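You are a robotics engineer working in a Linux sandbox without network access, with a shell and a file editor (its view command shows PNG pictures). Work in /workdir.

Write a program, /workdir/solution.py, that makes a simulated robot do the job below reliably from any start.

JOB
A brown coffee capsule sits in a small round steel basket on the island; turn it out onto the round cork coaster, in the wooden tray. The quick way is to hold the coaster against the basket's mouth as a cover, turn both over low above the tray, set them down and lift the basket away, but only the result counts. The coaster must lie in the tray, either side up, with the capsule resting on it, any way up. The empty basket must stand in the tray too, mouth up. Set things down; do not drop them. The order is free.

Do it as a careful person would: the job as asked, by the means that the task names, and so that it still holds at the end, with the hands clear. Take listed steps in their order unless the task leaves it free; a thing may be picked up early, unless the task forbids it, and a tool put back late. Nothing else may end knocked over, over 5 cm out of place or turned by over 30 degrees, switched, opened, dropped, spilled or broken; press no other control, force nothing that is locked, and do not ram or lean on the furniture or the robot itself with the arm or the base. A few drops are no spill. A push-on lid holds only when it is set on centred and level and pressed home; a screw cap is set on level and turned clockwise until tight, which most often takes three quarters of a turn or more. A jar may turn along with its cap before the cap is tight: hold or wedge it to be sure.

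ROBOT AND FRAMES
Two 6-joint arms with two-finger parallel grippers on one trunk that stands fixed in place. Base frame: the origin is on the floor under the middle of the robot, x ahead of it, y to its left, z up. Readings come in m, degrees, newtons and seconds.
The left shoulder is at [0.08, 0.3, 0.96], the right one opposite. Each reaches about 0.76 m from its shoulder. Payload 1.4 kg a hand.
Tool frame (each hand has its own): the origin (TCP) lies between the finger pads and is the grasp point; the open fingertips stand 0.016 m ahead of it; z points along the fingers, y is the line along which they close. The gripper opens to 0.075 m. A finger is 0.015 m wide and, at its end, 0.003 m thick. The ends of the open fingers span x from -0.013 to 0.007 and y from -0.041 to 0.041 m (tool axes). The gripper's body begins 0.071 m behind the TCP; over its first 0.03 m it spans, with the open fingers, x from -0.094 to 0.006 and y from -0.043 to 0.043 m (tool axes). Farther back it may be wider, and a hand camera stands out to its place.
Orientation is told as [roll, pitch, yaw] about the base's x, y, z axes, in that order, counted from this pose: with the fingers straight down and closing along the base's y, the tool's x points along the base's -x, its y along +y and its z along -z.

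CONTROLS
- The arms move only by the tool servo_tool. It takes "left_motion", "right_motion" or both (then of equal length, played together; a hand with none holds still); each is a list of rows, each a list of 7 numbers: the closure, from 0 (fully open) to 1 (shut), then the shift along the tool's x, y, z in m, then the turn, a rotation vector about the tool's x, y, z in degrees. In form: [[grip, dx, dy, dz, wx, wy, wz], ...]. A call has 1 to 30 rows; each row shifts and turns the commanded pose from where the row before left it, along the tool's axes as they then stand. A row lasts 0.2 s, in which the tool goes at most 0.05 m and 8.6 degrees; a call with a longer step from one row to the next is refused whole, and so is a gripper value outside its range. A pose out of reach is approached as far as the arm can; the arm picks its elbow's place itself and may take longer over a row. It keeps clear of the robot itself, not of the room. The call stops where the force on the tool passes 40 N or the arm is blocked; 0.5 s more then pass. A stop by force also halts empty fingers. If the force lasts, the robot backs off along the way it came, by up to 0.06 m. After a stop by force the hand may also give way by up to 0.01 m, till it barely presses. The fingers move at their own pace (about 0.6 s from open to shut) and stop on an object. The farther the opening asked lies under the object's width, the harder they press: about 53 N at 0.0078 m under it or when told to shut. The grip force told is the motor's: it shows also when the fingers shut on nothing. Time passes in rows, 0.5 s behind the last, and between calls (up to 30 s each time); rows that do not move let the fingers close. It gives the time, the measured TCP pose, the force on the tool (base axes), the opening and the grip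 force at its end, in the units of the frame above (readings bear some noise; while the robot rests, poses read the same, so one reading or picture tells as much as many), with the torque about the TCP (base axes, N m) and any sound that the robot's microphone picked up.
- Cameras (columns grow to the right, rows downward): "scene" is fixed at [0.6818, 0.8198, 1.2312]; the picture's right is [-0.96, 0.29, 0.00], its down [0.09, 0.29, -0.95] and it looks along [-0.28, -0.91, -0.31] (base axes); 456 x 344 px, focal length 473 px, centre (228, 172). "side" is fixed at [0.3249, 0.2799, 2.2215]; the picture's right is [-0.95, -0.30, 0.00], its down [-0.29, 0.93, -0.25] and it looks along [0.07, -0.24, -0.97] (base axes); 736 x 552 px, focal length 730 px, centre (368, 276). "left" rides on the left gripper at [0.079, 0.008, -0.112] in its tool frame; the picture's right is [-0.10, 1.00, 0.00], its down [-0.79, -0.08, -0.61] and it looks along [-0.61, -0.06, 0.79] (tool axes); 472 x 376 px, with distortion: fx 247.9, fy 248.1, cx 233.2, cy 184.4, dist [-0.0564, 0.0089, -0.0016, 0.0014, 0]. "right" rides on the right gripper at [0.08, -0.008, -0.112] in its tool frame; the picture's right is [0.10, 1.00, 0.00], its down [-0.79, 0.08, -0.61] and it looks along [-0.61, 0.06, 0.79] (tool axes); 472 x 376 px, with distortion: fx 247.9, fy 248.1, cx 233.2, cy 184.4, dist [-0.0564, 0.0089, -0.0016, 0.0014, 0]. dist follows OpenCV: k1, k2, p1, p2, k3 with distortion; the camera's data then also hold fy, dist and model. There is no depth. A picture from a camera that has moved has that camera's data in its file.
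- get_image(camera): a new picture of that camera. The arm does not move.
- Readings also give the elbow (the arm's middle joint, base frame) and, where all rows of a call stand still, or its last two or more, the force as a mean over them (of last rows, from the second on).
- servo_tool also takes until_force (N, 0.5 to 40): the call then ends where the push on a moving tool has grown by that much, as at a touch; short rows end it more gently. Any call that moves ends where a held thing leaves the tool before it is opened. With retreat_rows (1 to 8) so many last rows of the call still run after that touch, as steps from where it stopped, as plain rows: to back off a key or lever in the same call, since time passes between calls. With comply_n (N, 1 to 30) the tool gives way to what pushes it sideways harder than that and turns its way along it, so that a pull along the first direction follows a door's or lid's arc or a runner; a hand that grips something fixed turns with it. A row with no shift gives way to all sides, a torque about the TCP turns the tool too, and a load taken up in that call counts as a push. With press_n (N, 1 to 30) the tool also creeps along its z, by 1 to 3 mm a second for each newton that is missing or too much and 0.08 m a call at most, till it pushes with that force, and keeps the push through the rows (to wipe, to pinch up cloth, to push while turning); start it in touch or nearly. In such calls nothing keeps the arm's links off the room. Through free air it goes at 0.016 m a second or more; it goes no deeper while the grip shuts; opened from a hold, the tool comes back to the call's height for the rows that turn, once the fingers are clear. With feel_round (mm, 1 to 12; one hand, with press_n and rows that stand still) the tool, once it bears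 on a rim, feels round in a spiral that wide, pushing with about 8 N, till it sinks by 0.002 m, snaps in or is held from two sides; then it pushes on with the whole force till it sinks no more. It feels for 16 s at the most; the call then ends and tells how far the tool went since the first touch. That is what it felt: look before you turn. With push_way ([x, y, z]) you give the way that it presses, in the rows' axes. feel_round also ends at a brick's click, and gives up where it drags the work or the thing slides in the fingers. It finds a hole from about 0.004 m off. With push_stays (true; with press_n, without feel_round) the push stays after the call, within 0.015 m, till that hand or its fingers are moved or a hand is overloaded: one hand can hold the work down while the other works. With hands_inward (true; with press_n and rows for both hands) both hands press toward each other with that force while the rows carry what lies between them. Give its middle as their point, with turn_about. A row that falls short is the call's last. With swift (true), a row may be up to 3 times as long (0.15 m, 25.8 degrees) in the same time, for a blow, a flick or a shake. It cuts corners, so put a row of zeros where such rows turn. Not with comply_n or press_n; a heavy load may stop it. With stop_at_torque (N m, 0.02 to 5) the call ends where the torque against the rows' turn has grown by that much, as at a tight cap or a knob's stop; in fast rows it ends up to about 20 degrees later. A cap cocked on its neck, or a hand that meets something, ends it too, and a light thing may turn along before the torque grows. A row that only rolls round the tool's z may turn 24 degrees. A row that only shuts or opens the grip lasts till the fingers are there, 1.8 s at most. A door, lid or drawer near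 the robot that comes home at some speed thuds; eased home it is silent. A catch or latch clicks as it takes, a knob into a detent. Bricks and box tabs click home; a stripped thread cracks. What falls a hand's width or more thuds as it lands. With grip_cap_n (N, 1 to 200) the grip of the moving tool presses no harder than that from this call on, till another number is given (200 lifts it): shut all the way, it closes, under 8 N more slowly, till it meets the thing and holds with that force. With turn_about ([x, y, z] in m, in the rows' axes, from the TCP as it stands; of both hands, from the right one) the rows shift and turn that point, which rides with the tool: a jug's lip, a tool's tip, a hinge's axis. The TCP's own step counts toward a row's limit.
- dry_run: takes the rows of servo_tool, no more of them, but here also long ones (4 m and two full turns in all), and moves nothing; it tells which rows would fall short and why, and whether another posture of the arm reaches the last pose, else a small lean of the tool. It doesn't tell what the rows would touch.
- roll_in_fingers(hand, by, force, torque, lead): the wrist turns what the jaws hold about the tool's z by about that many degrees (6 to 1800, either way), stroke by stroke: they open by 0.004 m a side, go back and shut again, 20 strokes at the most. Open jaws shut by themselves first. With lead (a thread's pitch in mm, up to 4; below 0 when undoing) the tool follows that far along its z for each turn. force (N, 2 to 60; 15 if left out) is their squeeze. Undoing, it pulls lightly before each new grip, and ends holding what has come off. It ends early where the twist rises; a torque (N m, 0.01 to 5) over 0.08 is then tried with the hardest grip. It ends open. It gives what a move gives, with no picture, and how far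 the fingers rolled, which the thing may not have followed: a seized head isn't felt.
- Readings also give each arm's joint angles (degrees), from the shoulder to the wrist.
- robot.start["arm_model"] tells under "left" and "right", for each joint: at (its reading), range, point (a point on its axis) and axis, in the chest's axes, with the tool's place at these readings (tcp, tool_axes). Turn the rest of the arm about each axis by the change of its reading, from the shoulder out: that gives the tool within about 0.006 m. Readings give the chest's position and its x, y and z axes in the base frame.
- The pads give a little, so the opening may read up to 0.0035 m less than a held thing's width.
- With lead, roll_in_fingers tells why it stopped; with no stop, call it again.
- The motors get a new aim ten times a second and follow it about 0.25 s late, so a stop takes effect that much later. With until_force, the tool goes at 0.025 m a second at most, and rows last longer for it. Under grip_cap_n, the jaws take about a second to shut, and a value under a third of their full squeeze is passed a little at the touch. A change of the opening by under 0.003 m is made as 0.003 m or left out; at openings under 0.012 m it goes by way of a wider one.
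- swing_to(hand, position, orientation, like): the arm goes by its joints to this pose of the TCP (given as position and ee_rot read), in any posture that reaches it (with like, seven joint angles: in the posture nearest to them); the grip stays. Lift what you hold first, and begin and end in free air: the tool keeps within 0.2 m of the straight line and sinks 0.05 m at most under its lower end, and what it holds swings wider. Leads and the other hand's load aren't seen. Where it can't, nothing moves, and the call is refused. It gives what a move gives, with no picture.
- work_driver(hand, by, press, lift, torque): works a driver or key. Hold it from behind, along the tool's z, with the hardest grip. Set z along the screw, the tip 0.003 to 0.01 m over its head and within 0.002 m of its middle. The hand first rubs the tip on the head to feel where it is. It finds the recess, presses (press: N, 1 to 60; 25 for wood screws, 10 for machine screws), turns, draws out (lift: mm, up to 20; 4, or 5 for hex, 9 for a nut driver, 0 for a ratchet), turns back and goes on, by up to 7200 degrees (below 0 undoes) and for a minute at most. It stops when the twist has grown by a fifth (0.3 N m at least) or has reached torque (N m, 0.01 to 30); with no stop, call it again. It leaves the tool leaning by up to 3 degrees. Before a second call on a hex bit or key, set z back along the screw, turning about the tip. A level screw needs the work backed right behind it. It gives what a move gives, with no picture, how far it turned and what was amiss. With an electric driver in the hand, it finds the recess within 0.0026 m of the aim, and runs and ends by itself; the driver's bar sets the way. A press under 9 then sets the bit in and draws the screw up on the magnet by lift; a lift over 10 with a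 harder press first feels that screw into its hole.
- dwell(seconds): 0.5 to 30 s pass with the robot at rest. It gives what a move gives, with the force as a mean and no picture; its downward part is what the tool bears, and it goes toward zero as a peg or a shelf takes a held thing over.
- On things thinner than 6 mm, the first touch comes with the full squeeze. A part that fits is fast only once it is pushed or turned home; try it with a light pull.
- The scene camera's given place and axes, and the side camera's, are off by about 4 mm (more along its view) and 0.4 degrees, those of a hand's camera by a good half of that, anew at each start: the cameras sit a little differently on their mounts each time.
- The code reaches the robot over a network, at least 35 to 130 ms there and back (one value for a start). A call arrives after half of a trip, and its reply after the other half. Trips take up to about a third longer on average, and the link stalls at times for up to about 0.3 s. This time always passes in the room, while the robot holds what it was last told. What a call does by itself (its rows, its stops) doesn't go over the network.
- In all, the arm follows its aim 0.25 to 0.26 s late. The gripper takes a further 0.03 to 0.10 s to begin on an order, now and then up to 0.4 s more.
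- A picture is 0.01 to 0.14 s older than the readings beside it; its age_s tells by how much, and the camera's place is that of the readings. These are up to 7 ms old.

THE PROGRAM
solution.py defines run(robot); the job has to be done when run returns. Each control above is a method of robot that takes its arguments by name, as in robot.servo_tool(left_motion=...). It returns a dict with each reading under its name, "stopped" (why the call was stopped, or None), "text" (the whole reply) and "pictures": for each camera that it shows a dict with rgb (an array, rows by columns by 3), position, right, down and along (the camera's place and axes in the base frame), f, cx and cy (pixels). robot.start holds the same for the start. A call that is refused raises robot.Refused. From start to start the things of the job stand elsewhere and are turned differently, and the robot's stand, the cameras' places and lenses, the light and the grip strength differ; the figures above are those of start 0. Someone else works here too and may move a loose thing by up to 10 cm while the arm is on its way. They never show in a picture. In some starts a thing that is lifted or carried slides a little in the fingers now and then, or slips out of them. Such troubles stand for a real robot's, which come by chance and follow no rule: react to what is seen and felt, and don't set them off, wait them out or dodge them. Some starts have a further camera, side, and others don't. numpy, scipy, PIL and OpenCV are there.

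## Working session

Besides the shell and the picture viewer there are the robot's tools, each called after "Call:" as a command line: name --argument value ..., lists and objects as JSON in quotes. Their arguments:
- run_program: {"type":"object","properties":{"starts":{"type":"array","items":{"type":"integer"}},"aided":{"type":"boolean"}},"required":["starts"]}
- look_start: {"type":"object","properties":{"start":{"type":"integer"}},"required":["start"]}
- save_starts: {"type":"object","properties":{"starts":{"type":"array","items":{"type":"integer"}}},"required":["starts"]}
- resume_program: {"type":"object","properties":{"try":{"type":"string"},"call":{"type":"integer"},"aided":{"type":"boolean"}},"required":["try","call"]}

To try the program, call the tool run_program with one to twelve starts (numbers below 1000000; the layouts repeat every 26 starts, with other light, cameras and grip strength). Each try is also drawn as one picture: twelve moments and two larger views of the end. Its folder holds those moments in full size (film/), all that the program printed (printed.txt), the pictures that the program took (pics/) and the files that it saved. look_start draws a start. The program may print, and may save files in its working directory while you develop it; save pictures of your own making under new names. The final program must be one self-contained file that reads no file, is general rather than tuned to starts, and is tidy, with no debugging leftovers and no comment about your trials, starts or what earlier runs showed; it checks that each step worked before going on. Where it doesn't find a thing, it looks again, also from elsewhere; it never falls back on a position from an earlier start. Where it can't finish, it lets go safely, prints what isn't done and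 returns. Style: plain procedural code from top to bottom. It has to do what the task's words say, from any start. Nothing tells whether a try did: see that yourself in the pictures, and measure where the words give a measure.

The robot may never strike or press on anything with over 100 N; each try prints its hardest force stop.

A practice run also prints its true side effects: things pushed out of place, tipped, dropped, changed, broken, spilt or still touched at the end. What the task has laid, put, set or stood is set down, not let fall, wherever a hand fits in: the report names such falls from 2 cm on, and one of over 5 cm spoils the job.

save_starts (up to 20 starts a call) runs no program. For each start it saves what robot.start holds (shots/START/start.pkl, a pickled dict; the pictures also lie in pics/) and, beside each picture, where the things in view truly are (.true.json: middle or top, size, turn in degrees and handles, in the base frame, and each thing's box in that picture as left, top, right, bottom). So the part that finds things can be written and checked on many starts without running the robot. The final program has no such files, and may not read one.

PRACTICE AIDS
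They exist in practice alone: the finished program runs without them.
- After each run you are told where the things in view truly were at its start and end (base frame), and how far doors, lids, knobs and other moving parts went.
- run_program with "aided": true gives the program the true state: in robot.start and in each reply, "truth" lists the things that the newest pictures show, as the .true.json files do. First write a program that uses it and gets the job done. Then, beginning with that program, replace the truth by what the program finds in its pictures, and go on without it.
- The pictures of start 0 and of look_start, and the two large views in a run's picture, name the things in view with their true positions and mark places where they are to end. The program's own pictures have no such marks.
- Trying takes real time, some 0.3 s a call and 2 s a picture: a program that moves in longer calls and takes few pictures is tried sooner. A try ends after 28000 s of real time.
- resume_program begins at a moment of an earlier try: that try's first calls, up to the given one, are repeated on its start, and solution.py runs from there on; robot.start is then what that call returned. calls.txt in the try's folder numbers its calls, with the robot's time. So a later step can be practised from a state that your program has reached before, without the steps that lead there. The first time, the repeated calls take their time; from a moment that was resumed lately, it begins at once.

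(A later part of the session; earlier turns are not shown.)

Call:
run_program --starts '[260024,260025]'

```text
start 260024: the program ran to its end; ended at 217 s after 175 calls; force stops 0; side effects: none; picture: runs/035_start260024/film.png
truly, at the start (base frame, m): cork coaster middle [0.559, -0.223, 0.878], turned -101.0 degrees; wooden tray top [0.482, 0.259, 0.884], turned -92.0 degrees; coffee capsule middle [0.51, -0.07, 0.892], turned -90.0 degrees; moka basket middle [0.51, -0.07, 0.888], turned -90.0 degrees; wooden tray middle [0.482, 0.259, 0.895], turned -92.0 degrees; egg middle [0.733, -0.267, 0.9], turned 167.0 degrees; egg middle [0.745, -0.323, 0.9], turned 157.0 degrees; earthenware dish middle [0.75, -0.29, 0.891], turned 85.0 degrees
truly, at the end (base frame, m): cork coaster middle [0.505, 0.302, 0.887], turned -71.0 degrees; wooden tray top [0.482, 0.259, 0.884], turned -92.0 degrees; coffee capsule middle [0.514, 0.302, 0.904], turned -6.0 degrees; moka basket middle [0.441, 0.178, 0.897], turned -57.0 degrees; wooden tray middle [0.482, 0.259, 0.895], turned -92.0 degrees

start 260025: the program ran to its end; ended at 217 s after 164 calls; force stops 0; side effects: none; picture: runs/035_start260025/film.png
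truly, at the start (base frame, m): cork coaster middle [0.43, -0.274, 0.878], turned -78.0 degrees; wooden tray top [0.51, 0.2, 0.884], turned -90.0 degrees; coffee capsule middle [0.51, -0.12, 0.892], turned -90.0 degrees; moka basket middle [0.51, -0.12, 0.888], turned -90.0 degrees; wooden tray middle [0.51, 0.2, 0.895], turned -90.0 degrees
truly, at the end (base frame, m): cork coaster middle [0.526, 0.248, 0.887], turned -57.0 degrees; wooden tray top [0.51, 0.2, 0.884], turned -90.0 degrees; coffee capsule middle [0.531, 0.245, 0.904], turned -24.0 degrees; moka basket middle [0.456, 0.105, 0.897], turned -102.0 degrees
```

```bash
cd /workdir && cat > ends.py <<'EOF'
import glob,cv2,numpy as np,os
ims=[];held=[]
for d in sorted(glob.glob('runs/03[345]_*'),key=lambda s:s[-6:]):
    p=sorted(f for f in glob.glob(d+'/pics/*.png') if '/000_' not in f)
    pr=open(d+'/printed.txt').read().strip()
    print(d[5:],len(p),'printed:',repr(pr))
    for lst,f in ((ims,p[-3]),(held,p[-5])):
        im=cv2.resize(cv2.imread(f)[:270],None,fx=.66,fy=.66); cv2.putText(im,d[-6:],(3,172),0,.5,(0,255,0),1); lst.append(im)
for lst,n in ((ims,'t'),(held,'t2')):
    while len(lst)%6: lst.append(lst[0]*0)
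    cv2.imwrite('v/%s.png'%n,np.vstack([np.hstack(lst[i:i+6]) for i in range(0,len(lst),6)]))
EOF
python3 ends.py; cmp solution.py final_033.py && cmp solution.py runs/035_start260025/solution.py && echo same
```

```text
033_start260000 38 printed: ''
034_start260001 31 printed: ''
033_start260002 31 printed: ''
034_start260003 40 printed: ''
033_start260004 38 printed: ''
034_start260005 41 printed: ''
033_start260006 34 printed: ''
034_start260007 31 printed: ''
033_start260008 32 printed: ''
034_start260009 37 printed: ''
033_start260010 41 printed: ''
034_start260011 31 printed: ''
033_start260012 37 printed: ''
034_start260013 38 printed: ''
033_start260014 34 printed: ''
034_start260015 31 printed: ''
033_start260016 39 printed: ''
034_start260017 31 printed: ''
033_start260018 38 printed: ''
034_start260019 31 printed: ''
033_start260020 38 printed: ''
034_start260021 31 printed: ''
033_start260022 38 printed: ''
034_start260023 31 printed: ''
035_start260024 38 printed: ''
035_start260025 37 printed: ''
same
```

View /workdir/v/t.png

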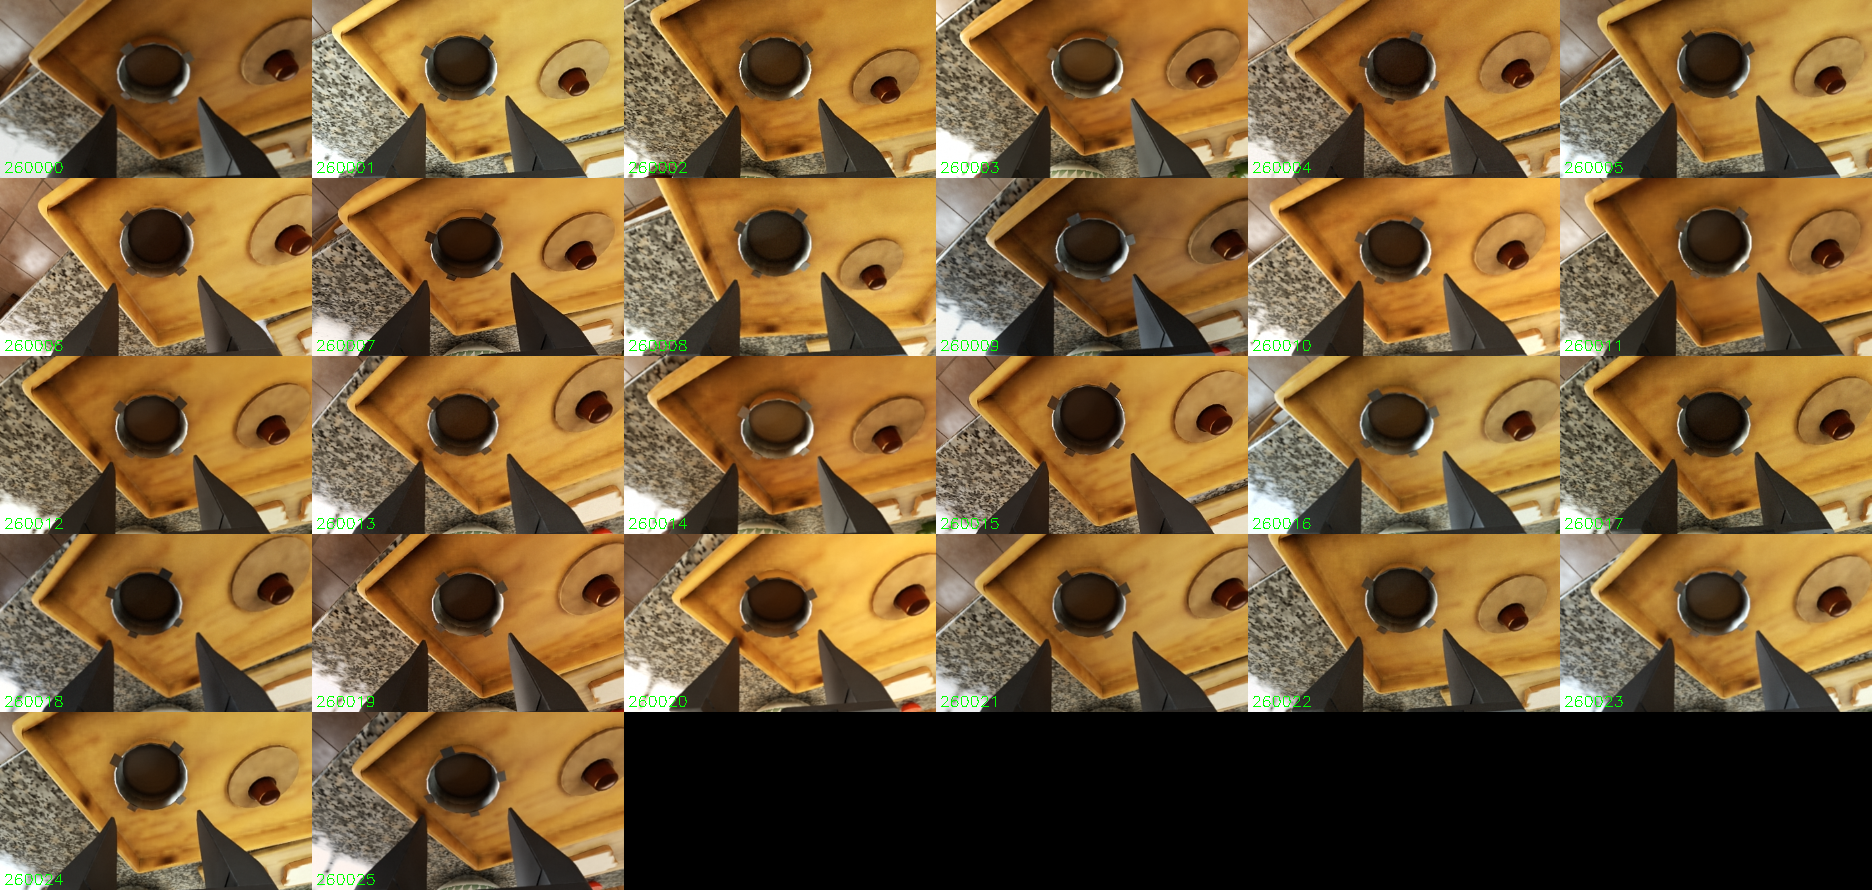

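View /workdir/runs/035_start260025/film.png

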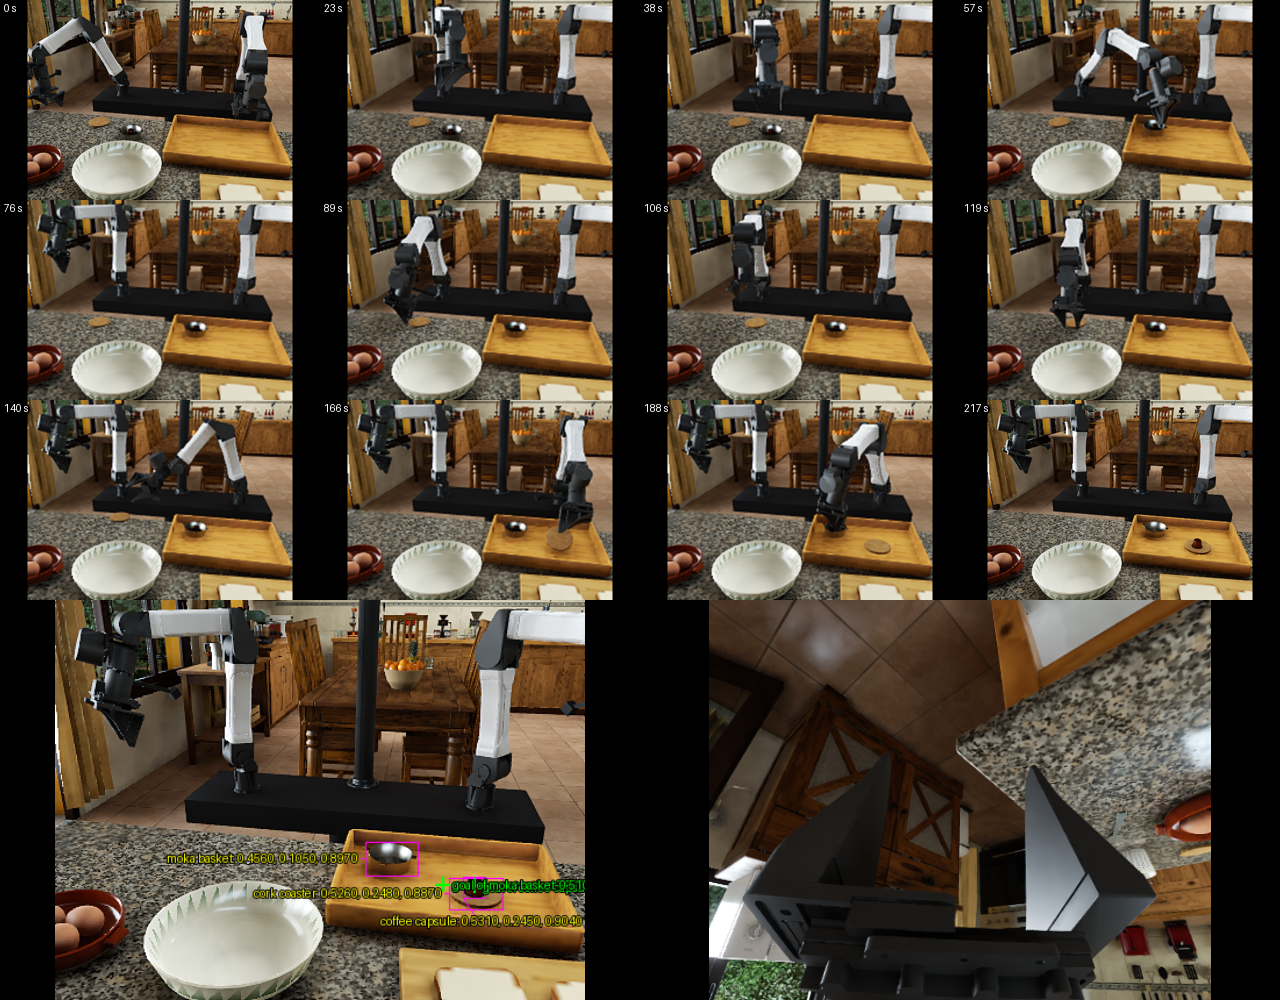

